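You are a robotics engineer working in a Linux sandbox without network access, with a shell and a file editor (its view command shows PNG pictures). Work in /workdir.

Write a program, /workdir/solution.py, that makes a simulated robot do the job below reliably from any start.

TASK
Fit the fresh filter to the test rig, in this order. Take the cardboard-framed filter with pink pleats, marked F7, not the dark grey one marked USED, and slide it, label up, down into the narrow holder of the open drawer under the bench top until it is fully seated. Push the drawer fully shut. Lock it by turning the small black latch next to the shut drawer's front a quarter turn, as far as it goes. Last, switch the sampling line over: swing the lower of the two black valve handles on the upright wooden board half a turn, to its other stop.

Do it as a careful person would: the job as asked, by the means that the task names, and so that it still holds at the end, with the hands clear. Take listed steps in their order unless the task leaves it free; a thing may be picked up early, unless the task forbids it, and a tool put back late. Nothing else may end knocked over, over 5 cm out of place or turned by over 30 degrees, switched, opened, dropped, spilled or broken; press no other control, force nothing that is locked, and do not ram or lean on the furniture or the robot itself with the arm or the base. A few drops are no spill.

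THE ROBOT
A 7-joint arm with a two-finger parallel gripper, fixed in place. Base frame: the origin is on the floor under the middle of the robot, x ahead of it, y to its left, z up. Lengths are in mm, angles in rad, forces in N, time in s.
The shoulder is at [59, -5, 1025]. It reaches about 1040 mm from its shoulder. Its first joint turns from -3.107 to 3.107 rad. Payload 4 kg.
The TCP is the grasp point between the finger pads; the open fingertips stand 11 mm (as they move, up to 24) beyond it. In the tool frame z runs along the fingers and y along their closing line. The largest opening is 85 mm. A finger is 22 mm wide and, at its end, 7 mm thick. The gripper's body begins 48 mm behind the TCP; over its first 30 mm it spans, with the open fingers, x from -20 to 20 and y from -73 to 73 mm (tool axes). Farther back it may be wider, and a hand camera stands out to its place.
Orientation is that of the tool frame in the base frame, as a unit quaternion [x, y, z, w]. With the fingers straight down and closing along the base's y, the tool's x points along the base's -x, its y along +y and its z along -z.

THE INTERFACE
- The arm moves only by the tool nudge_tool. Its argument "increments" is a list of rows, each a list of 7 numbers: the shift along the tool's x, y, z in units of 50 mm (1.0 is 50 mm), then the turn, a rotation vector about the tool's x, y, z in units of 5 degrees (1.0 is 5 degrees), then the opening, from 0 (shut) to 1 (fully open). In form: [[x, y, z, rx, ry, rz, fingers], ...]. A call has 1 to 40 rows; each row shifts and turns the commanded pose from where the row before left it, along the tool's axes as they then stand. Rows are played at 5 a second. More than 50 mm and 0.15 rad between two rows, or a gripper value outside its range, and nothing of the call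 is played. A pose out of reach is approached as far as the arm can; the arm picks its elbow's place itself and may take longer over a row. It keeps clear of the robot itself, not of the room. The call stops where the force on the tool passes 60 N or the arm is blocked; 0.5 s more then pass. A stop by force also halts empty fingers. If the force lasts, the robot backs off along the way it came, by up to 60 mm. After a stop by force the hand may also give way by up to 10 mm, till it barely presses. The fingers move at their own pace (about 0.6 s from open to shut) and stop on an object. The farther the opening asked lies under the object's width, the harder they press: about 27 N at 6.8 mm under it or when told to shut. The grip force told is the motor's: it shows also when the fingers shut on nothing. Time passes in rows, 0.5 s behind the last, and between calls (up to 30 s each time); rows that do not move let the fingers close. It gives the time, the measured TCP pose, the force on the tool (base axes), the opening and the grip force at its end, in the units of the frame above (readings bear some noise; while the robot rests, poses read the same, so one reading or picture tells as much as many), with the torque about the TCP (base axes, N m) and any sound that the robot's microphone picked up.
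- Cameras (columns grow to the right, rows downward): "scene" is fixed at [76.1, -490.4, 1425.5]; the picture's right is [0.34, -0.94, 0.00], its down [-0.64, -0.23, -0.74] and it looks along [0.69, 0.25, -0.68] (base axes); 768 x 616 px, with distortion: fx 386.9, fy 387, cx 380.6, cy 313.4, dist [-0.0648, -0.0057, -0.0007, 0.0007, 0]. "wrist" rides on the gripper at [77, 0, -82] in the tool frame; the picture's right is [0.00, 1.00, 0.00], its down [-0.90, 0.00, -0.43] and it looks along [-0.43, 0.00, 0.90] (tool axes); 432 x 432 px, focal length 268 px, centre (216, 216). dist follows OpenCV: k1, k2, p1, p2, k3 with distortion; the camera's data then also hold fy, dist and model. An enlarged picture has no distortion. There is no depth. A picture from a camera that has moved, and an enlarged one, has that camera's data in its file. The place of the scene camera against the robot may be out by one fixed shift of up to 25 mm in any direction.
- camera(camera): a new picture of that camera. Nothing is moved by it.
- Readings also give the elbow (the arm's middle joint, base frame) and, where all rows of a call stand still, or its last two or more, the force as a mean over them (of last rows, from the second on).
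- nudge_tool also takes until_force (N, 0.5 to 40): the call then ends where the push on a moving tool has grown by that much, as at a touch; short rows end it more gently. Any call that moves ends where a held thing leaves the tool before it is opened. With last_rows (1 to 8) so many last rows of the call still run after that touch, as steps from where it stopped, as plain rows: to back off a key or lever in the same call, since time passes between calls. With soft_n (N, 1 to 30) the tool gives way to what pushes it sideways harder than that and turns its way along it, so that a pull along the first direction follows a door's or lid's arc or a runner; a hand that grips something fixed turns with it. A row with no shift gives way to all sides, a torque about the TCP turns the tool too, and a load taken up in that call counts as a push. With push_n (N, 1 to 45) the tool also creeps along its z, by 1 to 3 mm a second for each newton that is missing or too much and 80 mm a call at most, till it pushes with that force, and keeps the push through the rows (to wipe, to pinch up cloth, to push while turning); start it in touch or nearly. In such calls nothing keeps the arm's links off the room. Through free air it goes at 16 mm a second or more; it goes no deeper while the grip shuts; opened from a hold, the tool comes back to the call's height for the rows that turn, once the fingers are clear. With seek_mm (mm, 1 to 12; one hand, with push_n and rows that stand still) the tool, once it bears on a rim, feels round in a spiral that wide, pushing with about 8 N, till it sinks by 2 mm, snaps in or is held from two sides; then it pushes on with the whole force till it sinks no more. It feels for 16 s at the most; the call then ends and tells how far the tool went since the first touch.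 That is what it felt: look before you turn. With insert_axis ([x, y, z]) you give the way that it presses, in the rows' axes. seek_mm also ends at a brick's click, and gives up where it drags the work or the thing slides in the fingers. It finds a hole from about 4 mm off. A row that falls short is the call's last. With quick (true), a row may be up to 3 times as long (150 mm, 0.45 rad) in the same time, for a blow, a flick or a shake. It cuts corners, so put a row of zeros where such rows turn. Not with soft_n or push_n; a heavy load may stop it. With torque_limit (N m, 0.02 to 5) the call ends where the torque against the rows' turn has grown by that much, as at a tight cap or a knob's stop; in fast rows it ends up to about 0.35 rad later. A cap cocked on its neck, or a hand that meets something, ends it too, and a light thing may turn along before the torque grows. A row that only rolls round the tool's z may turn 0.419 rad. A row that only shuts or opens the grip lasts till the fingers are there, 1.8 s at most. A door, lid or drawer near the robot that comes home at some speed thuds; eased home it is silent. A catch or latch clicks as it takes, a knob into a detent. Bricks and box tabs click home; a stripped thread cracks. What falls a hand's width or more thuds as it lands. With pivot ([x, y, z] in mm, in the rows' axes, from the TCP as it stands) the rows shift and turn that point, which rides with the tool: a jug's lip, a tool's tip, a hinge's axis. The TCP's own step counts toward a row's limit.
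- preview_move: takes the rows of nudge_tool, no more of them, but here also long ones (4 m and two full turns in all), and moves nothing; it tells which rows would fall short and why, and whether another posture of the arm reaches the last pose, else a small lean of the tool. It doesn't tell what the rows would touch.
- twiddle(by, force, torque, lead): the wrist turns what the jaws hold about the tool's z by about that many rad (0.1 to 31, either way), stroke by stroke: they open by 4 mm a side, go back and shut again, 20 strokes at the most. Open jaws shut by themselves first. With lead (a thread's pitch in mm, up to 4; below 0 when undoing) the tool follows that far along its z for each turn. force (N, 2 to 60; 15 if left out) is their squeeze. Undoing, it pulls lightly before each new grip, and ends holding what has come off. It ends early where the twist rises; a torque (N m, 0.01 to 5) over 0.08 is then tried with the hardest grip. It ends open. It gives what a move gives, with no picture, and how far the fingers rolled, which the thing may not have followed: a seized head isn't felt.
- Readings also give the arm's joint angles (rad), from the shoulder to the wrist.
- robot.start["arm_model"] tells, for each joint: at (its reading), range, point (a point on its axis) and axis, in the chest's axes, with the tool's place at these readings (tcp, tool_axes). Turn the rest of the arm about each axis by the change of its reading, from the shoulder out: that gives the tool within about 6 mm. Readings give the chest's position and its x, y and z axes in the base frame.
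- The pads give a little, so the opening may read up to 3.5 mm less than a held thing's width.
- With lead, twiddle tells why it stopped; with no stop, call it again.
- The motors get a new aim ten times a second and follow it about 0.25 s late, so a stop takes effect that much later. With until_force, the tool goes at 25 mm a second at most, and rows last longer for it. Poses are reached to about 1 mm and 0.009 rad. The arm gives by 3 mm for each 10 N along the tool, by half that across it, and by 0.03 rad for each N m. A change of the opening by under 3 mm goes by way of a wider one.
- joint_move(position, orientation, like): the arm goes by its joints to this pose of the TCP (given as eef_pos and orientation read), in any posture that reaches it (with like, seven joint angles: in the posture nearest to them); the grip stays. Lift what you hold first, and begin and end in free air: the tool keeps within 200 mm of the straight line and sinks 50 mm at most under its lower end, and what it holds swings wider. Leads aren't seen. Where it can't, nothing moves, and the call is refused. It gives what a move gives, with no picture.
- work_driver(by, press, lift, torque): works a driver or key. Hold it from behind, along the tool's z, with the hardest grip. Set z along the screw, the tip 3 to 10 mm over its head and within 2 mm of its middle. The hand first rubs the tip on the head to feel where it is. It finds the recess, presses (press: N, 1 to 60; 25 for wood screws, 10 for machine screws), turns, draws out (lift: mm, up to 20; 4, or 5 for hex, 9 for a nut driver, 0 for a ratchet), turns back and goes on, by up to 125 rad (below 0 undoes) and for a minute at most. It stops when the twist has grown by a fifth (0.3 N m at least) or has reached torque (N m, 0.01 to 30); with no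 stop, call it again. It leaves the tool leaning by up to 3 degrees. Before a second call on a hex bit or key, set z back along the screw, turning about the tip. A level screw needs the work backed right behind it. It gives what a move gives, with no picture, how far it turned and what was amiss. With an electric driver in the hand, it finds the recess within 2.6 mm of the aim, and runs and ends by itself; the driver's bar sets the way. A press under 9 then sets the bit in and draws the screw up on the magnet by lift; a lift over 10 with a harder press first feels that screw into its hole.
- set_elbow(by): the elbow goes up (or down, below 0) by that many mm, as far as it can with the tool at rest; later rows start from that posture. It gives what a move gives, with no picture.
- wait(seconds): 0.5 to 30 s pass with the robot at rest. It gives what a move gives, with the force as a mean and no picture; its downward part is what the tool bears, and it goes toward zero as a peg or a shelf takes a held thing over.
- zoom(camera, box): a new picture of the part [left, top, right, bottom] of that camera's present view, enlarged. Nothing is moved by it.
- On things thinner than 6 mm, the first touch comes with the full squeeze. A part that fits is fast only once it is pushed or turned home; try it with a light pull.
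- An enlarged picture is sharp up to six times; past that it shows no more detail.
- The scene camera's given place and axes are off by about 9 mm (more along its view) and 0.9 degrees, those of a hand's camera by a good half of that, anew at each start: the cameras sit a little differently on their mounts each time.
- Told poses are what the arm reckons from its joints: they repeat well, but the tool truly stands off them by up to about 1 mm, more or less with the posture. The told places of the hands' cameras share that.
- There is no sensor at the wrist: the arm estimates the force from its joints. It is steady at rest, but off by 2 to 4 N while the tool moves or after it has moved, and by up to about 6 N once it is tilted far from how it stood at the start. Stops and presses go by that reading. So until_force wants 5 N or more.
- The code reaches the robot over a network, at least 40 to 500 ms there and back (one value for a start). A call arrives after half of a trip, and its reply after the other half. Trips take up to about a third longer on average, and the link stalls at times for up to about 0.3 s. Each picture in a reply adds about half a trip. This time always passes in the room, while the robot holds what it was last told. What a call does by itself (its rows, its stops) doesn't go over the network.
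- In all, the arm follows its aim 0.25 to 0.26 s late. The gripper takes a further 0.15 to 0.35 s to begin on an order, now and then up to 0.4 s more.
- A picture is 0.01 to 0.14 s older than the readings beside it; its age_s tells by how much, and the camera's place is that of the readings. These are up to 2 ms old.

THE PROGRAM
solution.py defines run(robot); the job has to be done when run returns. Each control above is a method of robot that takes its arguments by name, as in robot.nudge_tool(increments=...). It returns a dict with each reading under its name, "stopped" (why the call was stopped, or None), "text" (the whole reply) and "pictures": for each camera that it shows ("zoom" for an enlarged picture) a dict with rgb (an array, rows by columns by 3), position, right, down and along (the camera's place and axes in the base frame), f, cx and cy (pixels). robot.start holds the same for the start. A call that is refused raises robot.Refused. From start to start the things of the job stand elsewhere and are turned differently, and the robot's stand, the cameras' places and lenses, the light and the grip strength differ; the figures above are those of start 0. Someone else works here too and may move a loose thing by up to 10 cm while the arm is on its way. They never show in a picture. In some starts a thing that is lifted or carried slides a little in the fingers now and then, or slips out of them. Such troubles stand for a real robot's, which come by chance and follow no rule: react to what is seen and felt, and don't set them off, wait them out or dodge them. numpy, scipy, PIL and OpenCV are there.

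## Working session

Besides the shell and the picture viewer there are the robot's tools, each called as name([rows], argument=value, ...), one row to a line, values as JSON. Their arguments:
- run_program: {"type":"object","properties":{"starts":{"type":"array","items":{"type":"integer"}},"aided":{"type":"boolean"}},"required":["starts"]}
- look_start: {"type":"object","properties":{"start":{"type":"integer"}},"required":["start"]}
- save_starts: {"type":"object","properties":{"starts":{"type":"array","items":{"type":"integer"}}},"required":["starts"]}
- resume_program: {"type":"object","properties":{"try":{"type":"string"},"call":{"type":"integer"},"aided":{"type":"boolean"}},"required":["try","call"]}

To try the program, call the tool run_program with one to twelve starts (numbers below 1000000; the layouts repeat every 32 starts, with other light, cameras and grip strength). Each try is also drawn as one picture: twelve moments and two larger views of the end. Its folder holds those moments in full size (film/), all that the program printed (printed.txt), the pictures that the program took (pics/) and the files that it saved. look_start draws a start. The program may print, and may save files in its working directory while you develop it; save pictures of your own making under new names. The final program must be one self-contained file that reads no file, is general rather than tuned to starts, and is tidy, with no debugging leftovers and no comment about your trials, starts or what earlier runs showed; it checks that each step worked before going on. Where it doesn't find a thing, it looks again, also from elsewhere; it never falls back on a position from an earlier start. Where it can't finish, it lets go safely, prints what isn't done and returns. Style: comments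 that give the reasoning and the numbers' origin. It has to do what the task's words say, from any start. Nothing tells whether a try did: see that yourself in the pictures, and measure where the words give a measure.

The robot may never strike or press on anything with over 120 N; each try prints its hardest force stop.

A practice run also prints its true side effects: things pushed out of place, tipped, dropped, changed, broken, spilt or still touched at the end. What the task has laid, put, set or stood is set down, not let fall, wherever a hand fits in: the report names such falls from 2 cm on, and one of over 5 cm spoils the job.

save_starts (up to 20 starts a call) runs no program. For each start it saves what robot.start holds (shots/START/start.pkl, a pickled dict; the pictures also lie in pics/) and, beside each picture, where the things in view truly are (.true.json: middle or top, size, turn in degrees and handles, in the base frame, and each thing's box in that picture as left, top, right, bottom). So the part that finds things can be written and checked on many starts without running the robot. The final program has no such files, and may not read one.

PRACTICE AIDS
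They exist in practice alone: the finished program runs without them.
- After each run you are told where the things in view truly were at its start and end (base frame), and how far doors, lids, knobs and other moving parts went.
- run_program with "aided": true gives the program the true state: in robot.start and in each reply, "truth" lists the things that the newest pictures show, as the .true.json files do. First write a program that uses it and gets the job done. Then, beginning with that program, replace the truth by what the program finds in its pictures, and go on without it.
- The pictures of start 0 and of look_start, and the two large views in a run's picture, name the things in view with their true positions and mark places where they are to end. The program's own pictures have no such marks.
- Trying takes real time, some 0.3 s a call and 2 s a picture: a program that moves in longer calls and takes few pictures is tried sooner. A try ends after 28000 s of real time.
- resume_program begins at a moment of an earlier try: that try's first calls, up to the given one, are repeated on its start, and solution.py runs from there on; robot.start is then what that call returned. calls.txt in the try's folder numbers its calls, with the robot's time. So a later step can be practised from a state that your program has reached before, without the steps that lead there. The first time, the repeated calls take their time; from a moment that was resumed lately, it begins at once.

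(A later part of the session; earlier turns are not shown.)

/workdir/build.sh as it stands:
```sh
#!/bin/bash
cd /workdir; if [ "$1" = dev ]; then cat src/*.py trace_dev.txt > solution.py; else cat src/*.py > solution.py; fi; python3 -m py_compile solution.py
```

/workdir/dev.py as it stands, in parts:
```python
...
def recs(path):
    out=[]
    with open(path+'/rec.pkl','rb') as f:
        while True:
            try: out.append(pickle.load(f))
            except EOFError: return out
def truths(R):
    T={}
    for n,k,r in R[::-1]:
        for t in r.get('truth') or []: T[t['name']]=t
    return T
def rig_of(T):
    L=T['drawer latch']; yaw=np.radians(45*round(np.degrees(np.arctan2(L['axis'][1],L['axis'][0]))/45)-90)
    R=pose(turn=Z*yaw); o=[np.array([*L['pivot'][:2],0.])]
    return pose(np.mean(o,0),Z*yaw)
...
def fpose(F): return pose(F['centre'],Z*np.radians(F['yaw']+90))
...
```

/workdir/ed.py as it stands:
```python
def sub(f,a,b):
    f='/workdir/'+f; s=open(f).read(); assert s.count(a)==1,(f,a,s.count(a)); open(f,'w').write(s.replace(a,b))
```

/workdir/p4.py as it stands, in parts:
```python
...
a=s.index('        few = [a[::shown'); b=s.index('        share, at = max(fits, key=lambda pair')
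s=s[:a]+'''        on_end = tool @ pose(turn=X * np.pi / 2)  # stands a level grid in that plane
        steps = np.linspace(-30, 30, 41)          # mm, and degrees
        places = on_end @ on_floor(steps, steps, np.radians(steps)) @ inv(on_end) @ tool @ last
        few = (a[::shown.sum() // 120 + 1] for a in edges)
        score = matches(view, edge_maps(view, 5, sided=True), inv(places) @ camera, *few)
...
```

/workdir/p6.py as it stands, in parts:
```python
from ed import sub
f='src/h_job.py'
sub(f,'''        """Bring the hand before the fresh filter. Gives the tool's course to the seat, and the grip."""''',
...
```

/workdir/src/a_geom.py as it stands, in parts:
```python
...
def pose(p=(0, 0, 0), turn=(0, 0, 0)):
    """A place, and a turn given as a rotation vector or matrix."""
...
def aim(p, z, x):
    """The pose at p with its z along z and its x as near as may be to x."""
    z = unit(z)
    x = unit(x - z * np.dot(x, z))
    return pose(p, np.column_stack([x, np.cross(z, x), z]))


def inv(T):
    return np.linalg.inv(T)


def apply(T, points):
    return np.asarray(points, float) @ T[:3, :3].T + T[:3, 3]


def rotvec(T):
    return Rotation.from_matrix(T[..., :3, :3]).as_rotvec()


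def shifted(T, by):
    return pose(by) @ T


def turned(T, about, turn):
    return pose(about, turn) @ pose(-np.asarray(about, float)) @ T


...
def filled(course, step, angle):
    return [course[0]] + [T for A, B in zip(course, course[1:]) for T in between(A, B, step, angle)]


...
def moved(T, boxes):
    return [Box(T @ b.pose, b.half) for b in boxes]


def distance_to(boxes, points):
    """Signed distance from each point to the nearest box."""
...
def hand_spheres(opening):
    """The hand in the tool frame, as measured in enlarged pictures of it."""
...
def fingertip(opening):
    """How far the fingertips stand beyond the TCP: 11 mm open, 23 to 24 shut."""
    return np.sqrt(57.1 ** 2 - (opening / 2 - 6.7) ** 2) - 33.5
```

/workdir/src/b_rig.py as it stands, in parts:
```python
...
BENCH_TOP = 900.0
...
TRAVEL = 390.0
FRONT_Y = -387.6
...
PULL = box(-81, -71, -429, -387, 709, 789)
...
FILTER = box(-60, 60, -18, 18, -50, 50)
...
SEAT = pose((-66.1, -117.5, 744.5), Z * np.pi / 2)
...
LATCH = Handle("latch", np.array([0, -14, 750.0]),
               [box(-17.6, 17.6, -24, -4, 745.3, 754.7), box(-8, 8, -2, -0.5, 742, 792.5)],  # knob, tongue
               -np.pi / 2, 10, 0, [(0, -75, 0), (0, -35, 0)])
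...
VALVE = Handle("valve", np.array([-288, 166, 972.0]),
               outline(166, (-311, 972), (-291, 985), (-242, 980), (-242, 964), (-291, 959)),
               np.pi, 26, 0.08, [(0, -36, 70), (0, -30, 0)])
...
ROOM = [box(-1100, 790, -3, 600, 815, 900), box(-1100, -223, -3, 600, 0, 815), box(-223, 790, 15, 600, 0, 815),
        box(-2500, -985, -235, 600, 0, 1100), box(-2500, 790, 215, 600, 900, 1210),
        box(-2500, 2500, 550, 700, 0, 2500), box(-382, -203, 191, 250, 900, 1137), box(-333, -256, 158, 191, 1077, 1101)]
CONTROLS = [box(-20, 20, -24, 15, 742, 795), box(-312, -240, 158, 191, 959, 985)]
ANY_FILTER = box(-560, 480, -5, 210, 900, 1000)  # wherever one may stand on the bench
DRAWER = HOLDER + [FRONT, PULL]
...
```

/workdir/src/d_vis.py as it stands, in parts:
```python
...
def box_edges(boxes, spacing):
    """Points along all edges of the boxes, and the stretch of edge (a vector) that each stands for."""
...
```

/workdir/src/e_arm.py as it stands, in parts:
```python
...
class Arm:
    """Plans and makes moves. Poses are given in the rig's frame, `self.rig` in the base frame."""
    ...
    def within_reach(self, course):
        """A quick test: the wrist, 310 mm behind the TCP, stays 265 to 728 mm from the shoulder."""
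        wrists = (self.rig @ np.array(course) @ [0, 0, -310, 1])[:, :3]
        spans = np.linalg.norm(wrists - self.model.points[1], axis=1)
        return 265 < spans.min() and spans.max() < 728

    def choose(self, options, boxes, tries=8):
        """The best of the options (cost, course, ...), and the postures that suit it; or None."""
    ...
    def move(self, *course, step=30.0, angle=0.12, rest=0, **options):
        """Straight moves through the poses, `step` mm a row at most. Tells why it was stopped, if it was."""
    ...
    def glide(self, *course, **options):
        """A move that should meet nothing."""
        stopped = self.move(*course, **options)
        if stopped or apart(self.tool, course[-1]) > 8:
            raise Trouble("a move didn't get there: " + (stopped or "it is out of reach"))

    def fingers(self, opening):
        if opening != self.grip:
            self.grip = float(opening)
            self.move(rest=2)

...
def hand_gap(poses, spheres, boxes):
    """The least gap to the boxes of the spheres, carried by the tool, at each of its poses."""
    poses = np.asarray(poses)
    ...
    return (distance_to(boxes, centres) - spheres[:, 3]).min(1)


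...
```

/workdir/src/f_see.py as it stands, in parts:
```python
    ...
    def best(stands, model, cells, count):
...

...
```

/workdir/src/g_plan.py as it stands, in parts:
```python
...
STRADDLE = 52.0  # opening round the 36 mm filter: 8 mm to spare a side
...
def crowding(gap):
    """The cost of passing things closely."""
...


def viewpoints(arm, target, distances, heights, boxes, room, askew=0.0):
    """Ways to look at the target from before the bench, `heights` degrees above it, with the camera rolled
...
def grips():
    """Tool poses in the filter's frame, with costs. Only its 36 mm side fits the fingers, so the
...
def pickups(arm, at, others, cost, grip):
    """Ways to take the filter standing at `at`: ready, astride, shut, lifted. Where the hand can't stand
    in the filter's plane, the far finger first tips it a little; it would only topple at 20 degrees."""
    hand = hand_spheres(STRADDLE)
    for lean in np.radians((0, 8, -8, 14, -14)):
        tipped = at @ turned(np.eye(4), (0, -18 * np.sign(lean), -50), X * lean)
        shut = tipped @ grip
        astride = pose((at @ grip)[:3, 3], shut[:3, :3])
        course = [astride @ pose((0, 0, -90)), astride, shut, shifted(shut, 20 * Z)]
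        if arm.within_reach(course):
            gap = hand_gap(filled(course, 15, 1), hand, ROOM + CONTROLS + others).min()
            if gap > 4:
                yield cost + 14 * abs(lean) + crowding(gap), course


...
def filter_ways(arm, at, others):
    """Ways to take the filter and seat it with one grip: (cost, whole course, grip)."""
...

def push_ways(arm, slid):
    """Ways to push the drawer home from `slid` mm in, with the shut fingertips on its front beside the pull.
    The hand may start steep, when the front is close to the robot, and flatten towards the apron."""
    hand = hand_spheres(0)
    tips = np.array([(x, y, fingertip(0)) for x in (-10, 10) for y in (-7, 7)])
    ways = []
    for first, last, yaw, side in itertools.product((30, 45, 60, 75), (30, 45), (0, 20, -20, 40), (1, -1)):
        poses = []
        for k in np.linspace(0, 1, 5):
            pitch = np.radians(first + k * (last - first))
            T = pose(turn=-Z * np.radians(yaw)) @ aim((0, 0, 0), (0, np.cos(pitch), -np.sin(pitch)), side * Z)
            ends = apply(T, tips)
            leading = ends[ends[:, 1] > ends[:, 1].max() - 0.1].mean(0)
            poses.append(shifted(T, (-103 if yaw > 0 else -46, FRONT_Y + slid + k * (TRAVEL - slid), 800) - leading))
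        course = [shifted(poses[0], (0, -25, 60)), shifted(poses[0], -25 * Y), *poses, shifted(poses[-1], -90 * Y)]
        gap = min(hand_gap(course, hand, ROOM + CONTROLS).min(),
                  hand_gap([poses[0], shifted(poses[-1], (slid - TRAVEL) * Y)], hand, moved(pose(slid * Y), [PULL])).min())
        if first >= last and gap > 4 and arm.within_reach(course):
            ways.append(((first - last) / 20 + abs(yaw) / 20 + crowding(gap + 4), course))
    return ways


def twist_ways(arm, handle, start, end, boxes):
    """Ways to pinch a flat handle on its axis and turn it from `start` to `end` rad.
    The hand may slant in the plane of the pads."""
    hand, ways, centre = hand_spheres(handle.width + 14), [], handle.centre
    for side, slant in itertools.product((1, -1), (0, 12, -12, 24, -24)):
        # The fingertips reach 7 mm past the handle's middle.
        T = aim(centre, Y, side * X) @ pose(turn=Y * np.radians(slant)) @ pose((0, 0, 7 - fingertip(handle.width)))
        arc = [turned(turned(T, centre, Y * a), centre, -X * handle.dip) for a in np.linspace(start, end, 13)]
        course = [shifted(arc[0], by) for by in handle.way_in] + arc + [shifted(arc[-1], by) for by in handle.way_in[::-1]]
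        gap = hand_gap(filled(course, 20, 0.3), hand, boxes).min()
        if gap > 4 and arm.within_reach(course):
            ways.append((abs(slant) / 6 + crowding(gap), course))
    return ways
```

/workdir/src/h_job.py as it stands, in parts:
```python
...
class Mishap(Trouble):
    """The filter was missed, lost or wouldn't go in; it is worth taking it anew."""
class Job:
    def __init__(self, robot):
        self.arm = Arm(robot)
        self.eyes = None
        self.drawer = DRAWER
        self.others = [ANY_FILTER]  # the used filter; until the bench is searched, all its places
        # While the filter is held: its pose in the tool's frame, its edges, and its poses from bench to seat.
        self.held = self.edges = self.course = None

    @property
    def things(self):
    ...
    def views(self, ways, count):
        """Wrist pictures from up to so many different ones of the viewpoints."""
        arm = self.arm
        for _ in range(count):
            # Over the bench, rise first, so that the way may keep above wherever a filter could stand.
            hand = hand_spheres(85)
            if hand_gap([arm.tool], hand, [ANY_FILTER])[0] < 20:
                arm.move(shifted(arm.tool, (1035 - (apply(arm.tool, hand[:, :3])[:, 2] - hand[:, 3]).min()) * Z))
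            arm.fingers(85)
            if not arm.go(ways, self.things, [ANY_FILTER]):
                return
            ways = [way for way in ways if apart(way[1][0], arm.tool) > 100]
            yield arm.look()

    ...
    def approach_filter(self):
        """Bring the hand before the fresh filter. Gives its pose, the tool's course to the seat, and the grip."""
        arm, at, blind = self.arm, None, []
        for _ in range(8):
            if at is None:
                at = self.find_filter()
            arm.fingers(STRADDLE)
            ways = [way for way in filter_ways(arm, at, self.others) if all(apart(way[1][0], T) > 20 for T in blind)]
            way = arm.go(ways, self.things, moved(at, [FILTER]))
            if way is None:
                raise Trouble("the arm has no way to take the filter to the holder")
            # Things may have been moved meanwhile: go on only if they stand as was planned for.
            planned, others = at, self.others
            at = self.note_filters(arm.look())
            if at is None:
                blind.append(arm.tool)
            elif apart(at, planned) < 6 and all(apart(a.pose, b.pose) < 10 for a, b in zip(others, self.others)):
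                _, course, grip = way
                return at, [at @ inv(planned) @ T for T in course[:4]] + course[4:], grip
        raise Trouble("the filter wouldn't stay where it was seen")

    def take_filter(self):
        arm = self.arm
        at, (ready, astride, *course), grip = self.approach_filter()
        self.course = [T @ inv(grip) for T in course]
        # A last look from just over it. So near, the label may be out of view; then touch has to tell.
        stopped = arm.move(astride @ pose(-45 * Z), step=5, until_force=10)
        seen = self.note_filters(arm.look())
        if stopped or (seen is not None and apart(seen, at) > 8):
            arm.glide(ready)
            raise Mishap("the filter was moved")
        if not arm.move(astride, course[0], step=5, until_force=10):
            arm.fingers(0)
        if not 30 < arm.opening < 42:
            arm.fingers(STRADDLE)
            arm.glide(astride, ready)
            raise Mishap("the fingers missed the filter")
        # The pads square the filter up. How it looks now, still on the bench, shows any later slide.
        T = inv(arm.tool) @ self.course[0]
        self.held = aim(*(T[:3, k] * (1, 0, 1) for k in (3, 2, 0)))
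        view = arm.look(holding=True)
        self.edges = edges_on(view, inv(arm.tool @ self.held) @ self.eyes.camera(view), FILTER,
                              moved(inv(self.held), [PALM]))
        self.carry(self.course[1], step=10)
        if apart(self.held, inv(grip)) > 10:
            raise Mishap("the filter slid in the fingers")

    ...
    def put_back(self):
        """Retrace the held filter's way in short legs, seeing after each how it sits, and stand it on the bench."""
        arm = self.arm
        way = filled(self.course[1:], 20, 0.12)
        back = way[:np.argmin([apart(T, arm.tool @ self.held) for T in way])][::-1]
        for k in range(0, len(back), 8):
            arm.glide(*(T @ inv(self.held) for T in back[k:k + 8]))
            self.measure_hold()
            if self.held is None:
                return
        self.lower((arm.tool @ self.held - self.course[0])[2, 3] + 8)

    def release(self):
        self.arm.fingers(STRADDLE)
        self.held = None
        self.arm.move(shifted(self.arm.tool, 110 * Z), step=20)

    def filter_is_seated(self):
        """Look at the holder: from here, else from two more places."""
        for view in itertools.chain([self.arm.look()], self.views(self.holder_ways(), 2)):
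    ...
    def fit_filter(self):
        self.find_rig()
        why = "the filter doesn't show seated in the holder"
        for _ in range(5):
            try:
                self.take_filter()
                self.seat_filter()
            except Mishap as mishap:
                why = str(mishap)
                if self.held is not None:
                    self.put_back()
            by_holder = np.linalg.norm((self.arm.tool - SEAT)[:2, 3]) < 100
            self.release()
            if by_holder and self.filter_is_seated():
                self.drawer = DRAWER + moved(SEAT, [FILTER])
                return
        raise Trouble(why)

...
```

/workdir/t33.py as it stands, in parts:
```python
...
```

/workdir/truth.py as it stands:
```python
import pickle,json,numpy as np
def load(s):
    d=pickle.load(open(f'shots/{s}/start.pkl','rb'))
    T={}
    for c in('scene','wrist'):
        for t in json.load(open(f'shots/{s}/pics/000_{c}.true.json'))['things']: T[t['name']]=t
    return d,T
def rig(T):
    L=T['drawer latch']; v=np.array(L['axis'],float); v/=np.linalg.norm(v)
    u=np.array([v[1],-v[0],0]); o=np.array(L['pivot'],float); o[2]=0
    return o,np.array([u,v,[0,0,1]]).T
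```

```bash
cd /workdir && cat > p7.py <<'E'
from ed import sub
f='src/h_job.py'
sub(f,'''        self.held = self.edges = self.course = None
''','''        self.held = self.edges = self.course = None
        self.way_out = ()  # the tool's way back from the filter's place on the bench
''')
sub(f,'''                arm.move(shifted(arm.tool, (1035 - (apply(arm.tool, hand[:, :3])[:, 2] - hand[:, 3]).min()) * Z))
''','''                lowest = (apply(arm.tool, hand[:, :3])[:, 2] - hand[:, 3]).min()
                arm.move(shifted(arm.tool, (BENCH_TOP + 135 - lowest) * Z), step=5, until_force=10)
''')
sub(f,'''        self.course = [T @ inv(grip) for T in course]
''','''        self.course, self.way_out = [T @ inv(grip) for T in course], (astride, ready)
''')
sub(f,'''            arm.glide(ready)
            raise Mishap("the filter was moved")''','''            self.let_go(ready)
            raise Mishap("the filter was moved")''')
sub(f,'''            arm.fingers(STRADDLE)
            arm.glide(astride, ready)
''','''            self.let_go(*self.way_out)
''')
sub(f,'''self.course[0])[2, 3] + 8)

    def release(self):
        self.arm.fingers(STRADDLE)
        self.held = None
        self.arm.move(shifted(self.arm.tool, 110 * Z), step=20)
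''','''self.course[0])[2, 3] + 8)
        self.let_go(*self.way_out)

    def let_go(self, *way):
        """Open the fingers and feel the way out through these poses."""
        self.arm.fingers(STRADDLE)
        self.held = None
        self.arm.move(*way, step=5, until_force=10)
''')
sub(f,'''            by_holder = np.linalg.norm((self.arm.tool - SEAT)[:2, 3]) < 100
            self.release()
            if by_holder and self.filter_is_seated():
                self.drawer = DRAWER + moved(SEAT, [FILTER])
                return
''','''            if np.linalg.norm((self.arm.tool - SEAT)[:2, 3]) < 100:
                self.let_go(shifted(self.arm.tool, 110 * Z))
                if self.filter_is_seated():
                    self.drawer = DRAWER + moved(SEAT, [FILTER])
                    return
''')
sub(f,'''            self.put_back()
            self.release()
        else:''','''            self.put_back()
        else:''')
E
python3 p7.py && ./build.sh dev && grep -h "^go" runs/014*/log.txt runs/013*/log.txt | grep -E " 3 ways" | cut -c1-60; cat > t34.py <<'E'
exec(open('dev.py').read())
import json
lay=[]
for s in range(32):
    p=[q for q in sorted(glob.glob('runs/01*_start%d'%s))+sorted(glob.glob('runs/00[79]*_start%d'%s)) if glob.glob(q+'/rec.pkl')]
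    for q in p[::-1]:
        R=recs(q); T=truths(R)
        if 'clogged filter' in T and 'drawer latch' in T: break
    rig=rig_of(T); F=inv(rig)@fpose(T['fine filter']); U=inv(rig)@fpose(T['clogged filter']); S={k:v for k,v in R[0][2].items() if k!='pictures'}
    lay.append((S,rig,F,U)); b=inv(rig)
    print(s,'base',b[:2,3].round(),round(np.degrees(rotvec(b)[2])),'F',F[:2,3].round(),round(np.degrees(rotvec(F)[2])),'U',U[:2,3].round(),'dist',np.linalg.norm((rig@F)[:2,3]-[59,-5]).round())
pickle.dump(lay,open('lay.pkl','wb'))
E
python3 t34.py
```

```text
go cpu52 3 ways; cost 0.9  q [-0.08, 1.37, -1.9, 2.25, -0.64
go cpu36 3 ways; cost 0.6  q [-0.11, 0.44, -0.11, 2.21, 0.91
go cpu38 3 ways; cost 0.6  q [-0.39, 0.72, -0.67, 1.85, -1.2
go cpu78 3 ways; cost 0.6  q [-2.22, 0.95, -1.34, 2.17, 1.65
go cpu38 3 ways; cost 0.9  q [0.33, 1.19, -1.7, 2.17, -0.4, 
go cpu29 3 ways; cost 0.9  q [-0.14, 0.5, -0.86, 2.19, 0.11,
go cpu31 3 ways; cost 0.9  q [-0.31, 1.34, -1.84, 2.18, -0.4
go cpu31 3 ways; cost 0.9  q [0.04, 1.44, -1.95, 2.22, -0.43
go cpu29 3 ways; cost 0.9  q [0.04, 1.44, -1.94, 2.22, -0.43
go cpu31 3 ways; cost 0.9  q [0.32, 0.84, -1.37, 2.17, -0.11
go cpu30 3 ways; cost 0.9  q [-1.26, 1.34, -1.86, 2.22, -1.0
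go cpu31 3 ways; cost 0.9  q [0.06, 0.96, -1.55, 2.23, -0.14Traceback (most recent call last):
  File "/workdir/t34.py", line 9, in <module>
    rig=rig_of(T); F=inv(rig)@fpose(T['fine filter']); U=inv(rig)@fpose(T['clogged filter']); S={k:v for k,v in R[0][2].items() if k!='pictures'}
               ^
NameError: name 'T' is not defined
```

```bash
cd /workdir && ls shots | tr '\n' ' '; ls shots/0 shots/0/pics; cat truth.py | head -30; ls runs/007_start0
```

```text
0 1 10 11 12 13 14 15 16 17 18 19 2 20 21 22 23 24 25 26 27 28 29 3 30 31 4 5 6 7 8 9 shots/0:
pics
start.pkl

shots/0/pics:
000_scene.json
000_scene.png
000_scene.true.json
000_wrist.json
000_wrist.png
000_wrist.true.json
import pickle,json,numpy as np
def load(s):
    d=pickle.load(open(f'shots/{s}/start.pkl','rb'))
    T={}
    for c in('scene','wrist'):
        for t in json.load(open(f'shots/{s}/pics/000_{c}.true.json'))['things']: T[t['name']]=t
    return d,T
def rig(T):
    L=T['drawer latch']; v=np.array(L['axis'],float); v/=np.linalg.norm(v)
    u=np.array([v[1],-v[0],0]); o=np.array(L['pivot'],float); o[2]=0
    return o,np.array([u,v,[0,0,1]]).T
calls.txt
film
film.png
pics
printed.txt
solution.py
x_above.pkl
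x_above.png
x_astride.pkl
x_astride.png
x_back.pkl
x_back.png
x_down.pkl
x_down.png
x_home.pkl
x_home.png
x_latch0.pkl
x_latch0.png
x_latch1.pkl
x_latch1.png
x_latch2.pkl
x_latch2.png
x_latch3.pkl
x_latch3.png
x_latch4.pkl
x_latch4.png
x_latch5.pkl
x_latch5.png
x_lift.pkl
x_lift.png
x_over.pkl
x_over.png
x_over_s.pkl
x_over_s.png
x_push0.pkl
x_push0.png
x_ready.pkl
x_ready.png
x_up.pkl
x_up.png
x_valve0.pkl
x_valve0.png
x_valve1.pkl
x_valve1.png
x_valve2.pkl
x_valve2.png
x_valve3.pkl
x_valve3.png
x_valve4.pkl
x_valve4.png
x_valve5.pkl
x_valve5.png
```

```bash
cd /workdir && cat > t34.py <<'E'
exec(open('dev.py').read())
lay=[]
for s in range(32):
    S,T=load(s); S={k:v for k,v in S.items() if k!='pictures'}
    for q in sorted(glob.glob('runs/01[0-3]_start%d'%s))+sorted(glob.glob('runs/009_start%d'%s)):
        T={**truths(recs(q)),**T}
    rig=rig_of(T); F=inv(rig)@fpose(T['fine filter']); U=inv(rig)@fpose(T['clogged filter']) if 'clogged filter' in T else pose((150,87,950),Z*np.pi/2)
    lay.append((S,rig,F,U)); b=inv(rig)
    print(s,'base',b[:2,3].round(),round(np.degrees(rotvec(b)[2])),'F',F[:2,3].round(),round(np.degrees(rotvec(F)[2])),'U',U[0,3].round(),'d',np.linalg.norm((rig@F)[:2,3]-[59,-5]).round())
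pickle.dump(lay,open('lay.pkl','wb'))
E
python3 t34.py
```

```text
0 base [-416. -632.] 45 F [-140.   71.] 123 U 150.0 d 704.0
1 base [-316. -633.] 45 F [-70.  63.] 69 U 45.0 d 688.0
2 base [-566. -482.] 45 F [-36. 134.] -178 U 172.0 d 754.0
3 base [-466. -582.] 0 F [-189.   99.] 79 U -75.0 d 720.0
4 base [-566. -482.] 0 F [-106.  156.] -175 U 273.0 d 758.0
5 base [-566. -583.] 45 F [-321.   57.] -159 U -85.0 d 633.0
6 base [-716. -332.] 0 F [-199.   54.] -175 U 42.0 d 602.0
7 base [-616. -432.] 90 F [-121.   58.] 21 U 259.0 d 653.0
8 base [-466. -482.] 0 F [ -1. 135.] -156 U 205.0 d 743.0
9 base [-416. -632.] 45 F [-40. 113.] 90 U 287.0 d 781.0
10 base [-216. -633.] 135 F [134.  82.] -63 U 238.0 d 774.0
11 base [-616. -432.] 45 F [-201.   59.] -48 U -38.0 d 585.0
12 base [-466. -582.] 0 F [-183.  126.] -165 U -22.0 d 747.0
13 base [-316. -633.] 45 F [-255.   69.] -44 U -59.0 d 663.0
14 base [-266. -682.] 90 F [ 29. 119.] 36 U 175.0 d 797.0
15 base [-316. -633.] 45 F [-58.  51.] 22 U 51.0 d 680.0
16 base [-416. -632.] 45 F [-74.  96.] -142 U 69.0 d 751.0
17 base [-516. -433.] 45 F [-296.  105.] -9 U -39.0 d 530.0
18 base [-616. -432.] 0 F [-119.   86.] -77 U 16.0 d 682.0
19 base [-616. -532.] 90 F [-157.  132.] -97 U -22.0 d 756.0
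20 base [-516. -482.] 90 F [-340.   76.] -50 U -85.0 d 527.0
21 base [-266. -683.] 45 F [-130.  137.] -143 U 35.0 d 787.0
22 base [-316. -633.] 45 F [-288.  120.] -17 U 5.0 d 714.0
23 base [-316. -633.] 45 F [-366.  108.] -170 U -5.0 d 709.0
24 base [-416. -632.] 45 F [-314.   55.] 0 U 4.0 d 652.0
25 base [-416. -632.] 45 F [-98. 102.] -129 U 279.0 d 747.0
26 base [-316. -633.] 45 F [-107.  127.] 7 U 114.0 d 740.0
27 base [-316. -633.] 45 F [-303.   64.] -44 U 12.0 d 660.0
28 base [-466. -583.] 0 F [-274.   63.] 98 U 32.0 d 664.0
29 base [-266. -683.] 45 F [-235.  120.] 159 U 80.0 d 765.0
30 base [-615. -433.] 45 F [-296.   82.] -64 U -33.0 d 550.0
31 base [-516. -533.] 0 F [-54.  63.] -111 U 270.0 d 724.0
```

```bash
cd /workdir && cat > t35.py <<'E'
exec(open('dev.py').read())
lay=pickle.load(open('lay.pkl','rb'))
def case(k):
    rng=np.random.default_rng(k); S,rig,_,_=lay[k%32]
    while True:
        F=pose((rng.uniform(-380,150),rng.uniform(50,158),950),Z*rng.uniform(-np.pi,np.pi)); U=pose((rng.uniform(-90,290),87,950),Z*np.pi/2)
        pts=apply(F,box_edges([FILTER],5)[0])
        if 520<np.linalg.norm((rig@F)[:2,3]-[59,-5])<800 and pts[:,1].min()>5 and distance_to(moved(U,[FILTER])+ROOM[4:]+CONTROLS,pts).min()>18: return S,rig,F,U
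def one(k):
    S,rig,F,U=case(k); a=Arm(type('R',(),{'start':S})); a.rig=rig; a.opening=STRADDLE; t=time.time()
    others=moved(U,[FILTER]); things=ROOM+CONTROLS+DRAWER+others
    ways=filter_ways(a,F,others); best=a.choose(ways,things)
    b=inv(rig)
    msg='%d base %s %d F %s %d U %d d %d ways %d'%(k,b[:2,3].round(),round(np.degrees(rotvec(b)[2])),F[:2,3].round(),np.degrees(rotvec(F)[2]),U[0,3],np.linalg.norm((rig@F)[:2,3]-[59,-5]),len(ways))
    return best is not None,msg,time.time()-t,best and best[0][0]
if __name__=='__main__':
    from multiprocessing import Pool
    ks=eval(sys.argv[1])
    with Pool() as p: R=p.map(one,ks,1)
    for ok,m,t,c in R:
        if not ok: print(m)
    print(sum(r[0] for r in R),len(R),np.mean([r[2] for r in R]),np.percentile([r[3] for r in R if r[0]],[50,90,100]))
E
time OMP_NUM_THREADS=1 OPENBLAS_NUM_THREADS=1 python3 t35.py 'range(192)'
```

```text
29 base [-266. -683.] 45 F [-353.  105.] 6 U 10 d 761 ways 0
69 base [-566. -583.] 45 F [-72. 107.] 131 U 189 d 790 ways 0
78 base [-266. -682.] 90 F [-158.  149.] 6 U 228 d 778 ways 0
79 base [-316. -633.] 45 F [107.  58.] 152 U -76 d 754 ways 0
143 base [-316. -633.] 45 F [-161.  155.] 2 U 158 d 758 ways 0
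157 base [-266. -683.] 45 F [-334.  105.] 5 U 58 d 757 ways 0
169 base [-416. -632.] 45 F [-127.  132.] -14 U 179 d 765 ways 0
188 base [-466. -583.] 0 F [-57. 127.] -9 U 270 d 795 ways 0
184 192 2.23892734448115 [ 2.3   4.5  10.13]
real	3m35.569s
user	7m5.283s
sys	0m1.677s
```

```bash
cd /workdir && cat > t36.py <<'E'
exec(open('t35.py').read().split("if __name__")[0])
src=open('src/g_plan.py').read()
for L in ('(0, 8, -8, 14, -14)','(0, 8, -8, 14, -14, 19, -19)','(0, 8, -8, 14, -14, 24, -24)'):
    exec(src.replace('(0, 8, -8, 14, -14)',L))
    out=[]
    for k in (29,69,78,79,143,157,169,188):
        S,rig,F,U=case(k); a=Arm(type('R',(),{'start':S})); a.rig=rig; others=moved(U,[FILTER])
        n=sum(1 for c,g in grips() for w in pickups(a,F,others,c,g)); r=one(k)
        out.append((k,n,r[1].split()[-1],r[0]))
    print(L,out)
E
OMP_NUM_THREADS=1 python3 t36.py
```

```text
(0, 8, -8, 14, -14) [(29, 0, '0', False), (69, 0, '0', False), (78, 0, '0', False), (79, 0, '0', False), (143, 0, '0', False), (157, 0, '0', False), (169, 0, '0', False), (188, 0, '0', False)]
(0, 8, -8, 14, -14, 19, -19) [(29, 28, '48', True), (69, 24, '34', True), (78, 4, '12', True), (79, 38, '45', True), (143, 11, '36', True), (157, 30, '48', True), (169, 24, '48', True), (188, 19, '34', True)]
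(0, 8, -8, 14, -14, 24, -24) [(29, 46, '48', True), (69, 44, '46', True), (78, 24, '48', True), (79, 51, '45', True), (143, 20, '48', True), (157, 48, '48', True), (169, 35, '48', True), (188, 34, '48', True)]
```

```bash
cd /workdir && cat > p8.py <<'E'
from ed import sub
f='src/g_plan.py'
sub(f,'''    for lean in np.radians((0, 8, -8, 14, -14)):''','''    for lean in np.radians((0, 8, -8, 14, -14, 18, -18)):''')
sub(f,'''yield cost + 14 * abs(lean) + crowding(gap), course''','''yield cost + 10 * abs(lean) + 400 * lean ** 4 + crowding(gap), course''')
E
python3 p8.py; OMP_NUM_THREADS=1 python3 t35.py '(29,69,78,79,143,157,169,188)'; cat > t37.py <<'E'
exec(open('dev.py').read())
lay=pickle.load(open('lay.pkl','rb'))
seen={(int(round(inv(l[1])[0,3]/50)),int(round(inv(l[1])[1,3]/50))):inv(l[1])[:2,3] for l in lay}
cells={}
for (i,j),p in seen.items():
    for di,dj in ((0,0),(1,0),(-1,0),(0,1),(0,-1)): cells[i+di,j+dj]=p+50*np.array([di,dj])
def one(job):
    (i,j),yaw=job; p=cells[i,j]; S=lay[0][0]; a=Arm(type('R',(),{'start':S})); a.rig=inv(pose((*p,0),Z*np.radians(yaw)))
    others=moved(pose((-85,87,950),Z*np.pi/2),[FILTER]); shut=moved(pose(TRAVEL*Y),DRAWER); out=''
    things=ROOM+CONTROLS+DRAWER+others
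    out+='H' if not a.choose(viewpoints(a,SEAT[:3,3],(340,420,280),(62,77,50),things+[ANY_FILTER],70),things) else ''
    out+='F' if not a.choose(filter_ways(a,pose((-250,70,950),Z*np.pi/2),others),things) else ''
    out+='P' if not a.choose(push_ways(a,0),ROOM+CONTROLS+others) else ''
    B=ROOM+shut+others
    out+='L' if not a.choose(twist_ways(a,LATCH,0,LATCH.stop,B),B) else ''
    out+='V' if not a.choose(twist_ways(a,VALVE,0,VALVE.stop,B),B) else ''
    return out
from multiprocessing import Pool
jobs=[(c,y) for c in sorted(cells) for y in (0,45,90,135)]
with Pool() as p: R=dict(zip(jobs,p.map(one,jobs,1)))
for c in sorted(cells): print(cells[c].round(),'*' if c in seen else ' ',[R[c,y] for y in (0,45,90,135)])
E
time OMP_NUM_THREADS=1 OPENBLAS_NUM_THREADS=1 python3 t37.py
```

```text
8 8 1.8292191624641418 [ 8.61  9.76 10.24]
[-766. -332.]   ['L', 'L', 'L', 'FL']
[-716. -382.]   ['', 'L', 'L', 'L']
[-716. -332.] * ['', 'L', 'L', 'L']
[-716. -282.]   ['', 'L', 'L', 'L']
[-666. -532.]   ['', '', '', 'L']
[-665. -433.]   ['', '', '', 'L']
[-666. -332.]   ['', '', 'L', 'L']
[-616. -582.]   ['', '', '', 'L']
[-616. -532.] * ['', '', '', '']
[-616. -482.]   ['', '', '', '']
[-615. -433.] * ['', '', '', '']
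[-615. -383.]   ['', '', '', '']
[-566. -633.]   ['', '', '', '']
[-566. -583.] * ['', '', '', '']
[-566. -533.]   ['', '', '', '']
[-566. -482.] * ['', '', '', '']
[-566. -433.]   ['', '', '', '']
[-516. -583.]   ['', '', '', '']
[-516. -533.] * ['', '', '', '']
[-516. -483.] * ['', '', '', '']
[-516. -432.] * ['', '', '', '']
[-516. -383.]   ['V', 'V', 'V', '']
[-466. -633.]   ['', '', '', '']
[-466. -583.] * ['', '', '', '']
[-466. -533.]   ['', '', '', '']
[-466. -482.] * ['', '', '', '']
[-466. -433.]   ['', 'V', 'V', '']
[-416. -682.]   ['', '', '', '']
[-416. -632.] * ['', '', '', '']
[-416. -583.]   ['', '', '', '']
[-416. -482.]   ['', '', 'V', '']
[-366. -633.]   ['', '', '', '']
[-316. -683.]   ['', '', '', '']
[-316. -633.] * ['', '', '', '']
[-316. -583.]   ['', '', '', '']
[-266. -733.]   ['', '', '', '']
[-266. -683.] * ['', '', '', '']
[-266. -633.]   ['P', '', '', '']
[-216. -683.]   ['P', 'P', '', '']
[-216. -633.] * ['P', 'P', '', '']
[-216. -583.]   ['P', 'P', '', '']
[-166. -633.]   ['P', 'P', 'P', 'P']
real	6m42.599s
user	13m12.563s
sys	0m2.479s
```

```bash
cd /workdir && cat > p9.py <<'E'
from ed import sub
f='src/g_plan.py'
sub(f,'itertools.product((30, 45, 60, 75), (30, 45), (0, 20, -20, 40), (1, -1))','itertools.product((30, 45, 60, 75, 88), (30, 45), (0, 20, -20, 40, -40), (1, -1))')
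s=open(f).read()
a=s.index('def twist_ways')
s=s[:a]+'''def twist_ways(arm, handle, start, end, boxes):
    """Ways to pinch a flat handle on its axis and turn it from `start` to `end` rad. The hand may slant
    in the plane of the pads; at the edge of its reach, that slant may even change on the way."""
    hand, ways, centre = hand_spheres(handle.width + 14), [], handle.centre
    back = pose((0, 0, 7 - fingertip(handle.width)))  # the fingertips reach 7 mm past the handle's middle
    slants = np.radians((0, 12, -12, 24, -24))
    for side, first, last in itertools.product((1, -1), slants, slants):
        arc = [turned(pose(centre, Y * a) @ aim((0, 0, 0), Y, side * X) @ pose(turn=Y * slant) @ back, centre, -X * handle.dip)
               for a, slant in np.linspace((start, first), (end, last), 13)]
        course = [shifted(arc[0], by) for by in handle.way_in] + arc + [shifted(arc[-1], by) for by in handle.way_in[::-1]]
        if arm.within_reach(course):
            gap = hand_gap(filled(course, 20, 0.3), hand, boxes).min()
            if gap > 4:
                ways.append((5 * (abs(first) + abs(last)) + 15 * abs(last - first) + crowding(gap), course))
    return ways
'''
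open(f,'w').write(s)
E
python3 p9.py; sed -i "s/^jobs=.*/jobs=[(c,y) for c in sorted(cells) for y in (0,45,90,135) if cells[c][0]<-660 or cells[c][0]>-270 or cells[c][1]>-485 and -520<cells[c][0]<-400]/; s/^for c in sorted(cells): print/for c in sorted({j[0] for j in jobs}): print/" t37.py; time OMP_NUM_THREADS=1 OPENBLAS_NUM_THREADS=1 python3 t37.py
```

```text
[-766. -332.]   ['L', 'L', 'L', 'FL']
[-716. -382.]   ['', '', 'L', 'L']
[-716. -332.] * ['', '', 'L', 'L']
[-716. -282.]   ['', 'L', 'L', 'L']
[-666. -532.]   ['', '', '', 'L']
[-665. -433.]   ['', '', '', 'L']
[-666. -332.]   ['', '', '', 'L']
[-516. -483.] * ['', '', '', '']
[-516. -432.] * ['', '', '', '']
[-516. -383.]   ['', 'V', '', '']
[-466. -482.] * ['', '', '', '']
[-466. -433.]   ['', '', '', '']
[-416. -482.]   ['', '', '', '']
[-266. -733.]   ['', '', '', '']
[-266. -683.] * ['', '', '', '']
[-266. -633.]   ['', '', '', '']
[-216. -683.]   ['', '', '', '']
[-216. -633.] * ['P', 'P', '', '']
[-216. -583.]   ['P', 'P', '', '']
[-166. -633.]   ['P', 'P', 'P', 'P']
real	3m27.694s
user	6m48.251s
sys	0m1.240s
```

```bash
cd /workdir && cat > p10.py <<'E'
f='src/g_plan.py'
s=open(f).read()
a=s.index('def push_ways'); b=s.index('def twist_ways')
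s=s[:a]+'''def push_ways(arm, slid):
    """Ways to push the drawer home from `slid` mm in, with the shut fingertips on its front beside the pull.
    When the front is close to the robot, the hand may start steep or askew and straighten towards the apron."""
    hand, ways = hand_spheres(0), []
    tips = np.array([(x, y, fingertip(0)) for x in (-10, 10) for y in (-7, 7)])
    yaws = (0, 0), (20, 20), (-20, -20), (40, 40), (-40, 0)
    for first, last, (yaw, last_yaw), side in itertools.product((30, 45, 60, 75), (30, 45), yaws, (1, -1)):
        poses = []
        for y, pitch, turn in np.linspace((slid, first, yaw), (TRAVEL, last, last_yaw), 5):
            T = pose(turn=-Z * np.radians(turn)) @ pose(turn=-X * np.radians(pitch)) @ aim((0, 0, 0), Y, side * Z)
            ends = apply(T, tips)
            leading = ends[ends[:, 1] > ends[:, 1].max() - 0.1].mean(0)
            poses.append(shifted(T, (-103 if yaw > 0 else -46, FRONT_Y + y, 800) - leading))
        course = [shifted(poses[0], (0, -25, 60)), shifted(poses[0], -25 * Y), *poses, shifted(poses[-1], -90 * Y)]
        gap = min(hand_gap(course, hand, ROOM + CONTROLS).min(),
                  hand_gap(poses[:1], hand, moved(pose(slid * Y), [PULL]))[0],
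                  hand_gap(poses[-1:], hand, moved(pose(TRAVEL * Y), [PULL]))[0])
        if first >= last and gap > 4 and arm.within_reach(course):
            ways.append(((first - last + abs(yaw) + abs(yaw - last_yaw)) / 20 + crowding(gap + 4), course))
    return ways


'''+s[b:]
open(f,'w').write(s)
E
python3 p10.py; sed -i "s/^jobs=.*/jobs=[(c,y) for c in sorted(cells) for y in (0,45,90,135) if cells[c][0]>-270]/" t37.py; time OMP_NUM_THREADS=1 OPENBLAS_NUM_THREADS=1 python3 t37.py
```

```text
[-266. -733.]   ['', '', '', '']
[-266. -683.] * ['', '', '', '']
[-266. -633.]   ['', '', '', '']
[-216. -683.]   ['', '', '', '']
[-216. -633.] * ['', 'P', '', '']
[-216. -583.]   ['P', 'P', '', '']
[-166. -633.]   ['P', 'P', 'P', '']
real	1m20.871s
user	2m37.513s
sys	0m0.430s
```

```bash
cd /workdir && ./build.sh dev && cat >> solution.py <<'E'

_pick, _tw, _pw = pickups, twist_ways, push_ways
def pickups(arm, at, others, cost, grip):
    for c, course in _pick(arm, at, others, cost, grip):
        lean = np.degrees(np.arccos((course[2] @ inv(grip))[2, 2]))
        yield c + (0 if lean > 16 else 20), course
def twist_ways(arm, handle, start, end, boxes):
    out = []
    for c, course in _tw(arm, handle, start, end, boxes):
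        a, b = (np.degrees(np.arcsin(T[:3, 0] @ pose(turn=-X * handle.dip)[:3, 1])) for T in (course[2], course[-3]))
        out.append((c * 0.1 + (0 if abs(a - b) > 20 else 20) - abs(a - b) / 24, course))
    return out
def push_ways(arm, slid):
    return [(c + (0 if course[2][0, 2] < -0.3 and abs(course[-2][0, 2]) < 0.01 else 20), course) for c, course in _pw(arm, slid)]
E
python3 -m py_compile solution.py
```

```text
(no output)
```

run_program(starts=[61,42,70], aided=true)

```text
start 61: the program ran to its end; ended at 192 s after 69 calls; force stops 0; side effects: none; picture: runs/015_start61/film.png
truly, at the start (base frame, mm): fine filter middle [589.0, 546.0, 950.0], turned 24.0 degrees; holder in the filter drawer top [541.0, 258.0, 695.0], turned -45.0 degrees; filter drawer middle [470.0, 190.0, 717.0], slid to 390.0 (shut 0.0, open 390.0); drawer latch middle [663.0, 287.0, 755.0], turned to 90.0 degrees (shut 0.0, open 90.0); lower sample valve middle [594.0, 612.0, 972.0], turned to -90.0 degrees (shut -90.0, open 90.0)
truly, at the end (base frame, mm): filter drawer middle [746.0, 466.0, 717.0], slid to -0.0 (shut 0.0, open 390.0); lower sample valve middle [579.0, 625.0, 972.0], turned to 90.0 degrees (shut -90.0, open 90.0); upper pressure valve middle [581.0, 622.0, 1089.0], turned to 90.0 degrees (shut -90.0, open 90.0); valve board middle [616.0, 653.0, 1018.0], turned -45.0 degrees; board earth clip middle [560.0, 717.0, 946.0], turned -45.0 degrees; upstream sample tube middle [518.0, 822.0, 1074.0]; downstream earth lead middle [760.0, 607.0, 995.0]; downstream pressure tube middle [814.0, 489.0, 1098.0]; upstream pressure tube middle [439.0, 859.0, 1090.0]; board earth lead middle [528.0, 817.0, 914.0]; downstream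 sample tube middle [847.0, 452.0, 1041.0]; clogged filter middle [789.0, 300.0, 950.0], turned -45.0 degrees; valve earth lead middle [638.0, 876.0, 1000.0]; downstream earth clip middle [897.0, 497.0, 995.0], turned -45.0 degrees
truly, parts that move: filter drawer slides from 0 (shut) to 390 (open) mm: 390 at the start, -0 to 390 on the way, -0 at the end; drawer latch turns from 0 (shut) to 90 (open) degrees: 90 at the start, -0 to 90 on the way, -0 at the end; lower sample valve turns from -90 (shut) to 90 (open) degrees: -90 at the start, -90 to 90 on the way, 90 at the end; upper pressure valve turns from -90 (shut) to 90 (open) degrees: 90 at the start, 90 to 90 on the way, 90 at the end; downstream probe carriage slides from -20 (shut) to 40 (open) mm: -0 at the start, -0 to -0 on the way, -0 at the end; downstream clamp knob turns from 0 (shut) to 180 (open) degrees: 0 at the start, 0 to 0 on the way, 0 at the end; upstream clamp knob turns from 0 (shut) to 180 (open) degrees: 0 at the start, 0 to 0 on the way, 0 at the end; upstream probe carriage slides from -20 (shut) to 40 (open) mm: -0 at the start, -0 to -0 on the way, -0 at the end
The filter is seated, the drawer shut and locked, and the valve switched.

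start 42: the program ran to its end; ended at 207 s after 72 calls; force stops 0; side effects: none; picture: runs/015_start42/film.png
truly, at the start (base frame, mm): fine filter middle [258.0, -753.0, 950.0], turned 72.0 degrees; holder in the filter drawer top [258.0, -470.0, 695.0], turned -135.0 degrees; filter drawer middle [190.0, -400.0, 717.0], slid to 390.0 (shut 0.0, open 390.0); drawer latch middle [287.0, -592.0, 755.0], turned to 90.0 degrees (shut 0.0, open 90.0); lower sample valve middle [612.0, -523.0, 972.0], turned to -90.0 degrees (shut -90.0, open 90.0); upper pressure valve middle [623.0, -511.0, 1089.0], turned to 90.0 degrees (shut -90.0, open 90.0); valve board middle [654.0, -546.0, 1018.0], turned -135.0 degrees
truly, at the end (base frame, mm): filter drawer middle [466.0, -675.0, 717.0], slid to -0.0 (shut 0.0, open 390.0); drawer latch middle [290.0, -589.0, 750.0], turned to -0.0 degrees (shut 0.0, open 90.0); lower sample valve middle [626.0, -510.0, 972.0], turned to 90.0 degrees (shut -90.0, open 90.0); upper pressure valve middle [624.0, -511.0, 1089.0], turned to 90.0 degrees (shut -90.0, open 90.0); valve board middle [654.0, -546.0, 1018.0], turned -135.0 degrees; board earth clip middle [718.0, -490.0, 946.0], turned -135.0 degrees; downstream earth lead middle [608.0, -690.0, 995.0]; upstream sample tube middle [823.0, -448.0, 1074.0]; downstream pressure tube middle [490.0, -744.0, 1099.0]; diluter tube middle [738.0, -635.0, 1004.0]; upstream pressure tube middle [860.0, -369.0, 1090.0]; board earth lead middle [818.0, -458.0, 912.0]; upstream clamp knob middle [862.0, -423.0, 1006.0], turned to 0.0 degrees (shut 0.0, open 180.0); downstream sample tube middle [453.0, -776.0, 1041.0]; upstream probe carriage middle [907.0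, -393.0, 993.0], slid to -0.0 (shut -20.0, open 40.0); valve earth lead middle [877.0, -568.0, 1000.0]
truly, parts that move: filter drawer slides from 0 (shut) to 390 (open) mm: 390 at the start, -0 to 390 on the way, -0 at the end; drawer latch turns from 0 (shut) to 90 (open) degrees: 90 at the start, -0 to 90 on the way, -0 at the end; lower sample valve turns from -90 (shut) to 90 (open) degrees: -90 at the start, -90 to 90 on the way, 90 at the end; upper pressure valve turns from -90 (shut) to 90 (open) degrees: 90 at the start, 90 to 90 on the way, 90 at the end; downstream clamp knob turns from 0 (shut) to 180 (open) degrees: 0 at the start, 0 to 0 on the way, 0 at the end; downstream probe carriage slides from -20 (shut) to 40 (open) mm: -0 at the start, -0 to -0 on the way, -0 at the end; manometer zero key slides from 0 (shut) to 2 (open) mm: -0 at the start, -0 to -0 on the way, -0 at the end; manometer hold key slides from 0 (shut) to 2 (open) mm: -0 at the start, -0 to -0 on the way, -0 at the end
The filter is seated, the drawer shut and locked, and the valve switched.

start 70: the program ran to its end; ended at 183 s after 67 calls; force stops 0; side effects: none; picture: runs/015_start70/film.png
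truly, at the start (base frame, mm): fine filter middle [517.0, 386.0, 950.0], turned 95.0 degrees; holder in the filter drawer top [650.0, 215.0, 695.0], turned 0.0 degrees; filter drawer middle [649.0, 117.0, 717.0], slid to 390.0 (shut 0.0, open 390.0); drawer latch middle [716.0, 321.0, 755.0], turned to 90.0 degrees (shut 0.0, open 90.0); lower sample valve middle [438.0, 503.0, 972.0], turned to -90.0 degrees (shut -90.0, open 90.0)
truly, at the end (base frame, mm): filter drawer middle [649.0, 507.0, 717.0], slid to -0.0 (shut 0.0, open 390.0); drawer latch middle [711.0, 321.0, 750.0], turned to 0.1 degrees (shut 0.0, open 90.0); lower sample valve middle [417.0, 503.0, 972.0], turned to 90.0 degrees (shut -90.0, open 90.0); upper pressure valve middle [420.0, 502.0, 1089.0], turned to 90.0 degrees (shut -90.0, open 90.0); valve board middle [424.0, 549.0, 1018.0], turned -1.0 degrees; board earth clip middle [339.0, 556.0, 946.0], turned -1.0 degrees; downstream earth lead middle [558.0, 617.0, 995.0]; upstream sample tube middle [235.0, 599.0, 1074.0]; downstream pressure tube middle [680.0, 571.0, 1098.0]; clogged filter middle [758.0, 420.0, 950.0], turned 0.0 degrees; upstream pressure tube middle [154.0, 570.0, 1090.0]; board earth lead middle [246.0, 603.0, 912.0]; upstream clamp knob middle [190.0, 608.0, 1006.0], turned to 0.0 degrees (shut 0.0, open 180.0); downstream sample tube middle [729.0, 568.0, 1041.0]; upstream probe carriage middle [137.0, 620.0, 993.0], slid to -0.0 (shut -20.0, open 40.0); valve earth lead middle [283.0, 722.0, 1000.0]
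truly, parts that move: filter drawer slides from 0 (shut) to 390 (open) mm: 390 at the start, -0 to 390 on the way, -0 at the end; drawer latch turns from 0 (shut) to 90 (open) degrees: 90 at the start, -0 to 90 on the way, 0.1 at the end; lower sample valve turns from -90 (shut) to 90 (open) degrees: -90 at the start, -90 to 90 on the way, 90 at the end; upper pressure valve turns from -90 (shut) to 90 (open) degrees: 90 at the start, 90 to 90 on the way, 90 at the end; downstream probe carriage slides from -20 (shut) to 40 (open) mm: -0 at the start, -0 to -0 on the way, -0 at the end; upstream clamp knob turns from 0 (shut) to 180 (open) degrees: 0 at the start, 0 to 0 on the way, 0 at the end; upstream probe carriage slides from -20 (shut) to 40 (open) mm: -0 at the start, -0 to -0 on the way, -0 at the end
solution.py:1390: RuntimeWarning: invalid value encountered in arccos
  lean = np.degrees(np.arccos((course[2] @ inv(grip))[2, 2]))
The filter is seated, the drawer shut and locked, and the valve switched.
```

```bash
cd /workdir; python3 t33.py '015*'; grep -h "^go" runs/015*/log.txt | cut -c1-40 | tr '\n' '|'; grep -h "in_hand" runs/015*/log.txt | cut -c1-170 | awk 'NR%4==1'
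```

```text
015_start42 maxF 6 labels 6 ['proud 0.7', 'proud -0.3', '-89.0', '-1.8', '180.9'] TRUE [ -67.2 -116.   745. ] r[ -0.   -0.  -90.1] tilt 0
015_start61 maxF 10 labels 6 ['proud 0.1', 'proud -1.7', '-91.1', '-3.0', '179.7'] TRUE [ -65.8 -117.3  745. ] r[ 0.  0. 90.] tilt 0
015_start70 maxF 4 labels 5 ['slide [-0.6 -3. ] -0deg', 'proud 1.2', 'proud 1.5', '-91.3', '-8.6', '182.7'] TRUE [ -65.1 -117.9  745. ] r[  0.   0. -90.] tilt 0
go cpu5 350 ways; cost 0.2  q [-0.61, 0.|go cpu7 193 ways; cost 1.8  q [-1.67, 0.|go cpu10 208 ways; cost 0.8  q [-0.43, 0|go cpu12 159 ways; cost 0.7  q [-1.14, 0|go cpu16 48 ways; cost 9.0 [ 0.  0. 34.]|go cpu27 28 ways; cost 6.1  q [-2.16, 0.|go cpu28 50 ways; cost 0.0  q [-2.07, 1.|go cpu30 208 ways; cost 1.3  q [-0.77, 0|go cpu34 21 ways; cost -0.0  q [-0.85, 0|go cpu34 3 ways; cost 0.6  q [-1.94, 1.3|go cpu6 365 ways; cost 0.8  q [0.23, 0.3|go cpu8 190 ways; cost 1.3  q [-0.31, 0.|go cpu10 184 ways; cost 0.6  q [0.07, 0.|go cpu12 152 ways; cost 0.2  q [-0.08, 0|go cpu17 48 ways; cost 9.5 [-15.   0.  3|go cpu28 16 ways; cost 4.9  q [-0.47, 0.|go cpu30 50 ways; cost 0.0  q [-0.31, 1.|go cpu31 183 ways; cost 0.9  q [0.01, 0.|go cpu34 21 ways; cost 0.1  q [0.8, 0.96|go cpu35 3 ways; cost 0.6  q [0.22, 1.53|go cpu5 250 ways; cost 0.9  q [2.68, -1.|go cpu8 157 ways; cost 1.0  q [2.34, -0.|go cpu9 190 ways; cost 0.4  q [2.28, -0.|go cpu14 48 ways; cost 7.7 [ 0.  0. 34.]|go cpu25 48 ways; cost 21.7  q [-0.43, 1|go cpu26 16 ways; cost 0.0  q [-0.29, 1.|go cpu26 190 ways; cost 0.1  q [-0.26, 0|go cpu30 21 ways; cost 0.1  q [0.18, 0.6|go cpu30 3 ways; cost 0.6  q [-0.14, 0.7|in_hand moved [0.1 0.1 0.6] r[-0.   0.1  0. ] at [120.1  75.5 972.7] r[ 15.9  -9.7 -62.2] TRUE [120.5  75.4 973. ] r[  0.    0.  -63.1] tilt 18
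in_hand moved [ 0.2  0.2 -0.1] r[-0.1 -0.   0. ] at [-240.4  105.3  973.1] r[ -4.5 -25.1 158.4] TRUE [-239.7  104.8  973. ] r[  0.   0. 160.] tilt 18
in_hand moved [-0.1  0.2 -0.3] r[-0.  -0.1 -0.1] at [-197.7   37.6  972.8] r[  -1.2   27.4 -173.3] TRUE [-197.2   38.   972. ] r[  -0.   -0. -175.] tilt 18
```

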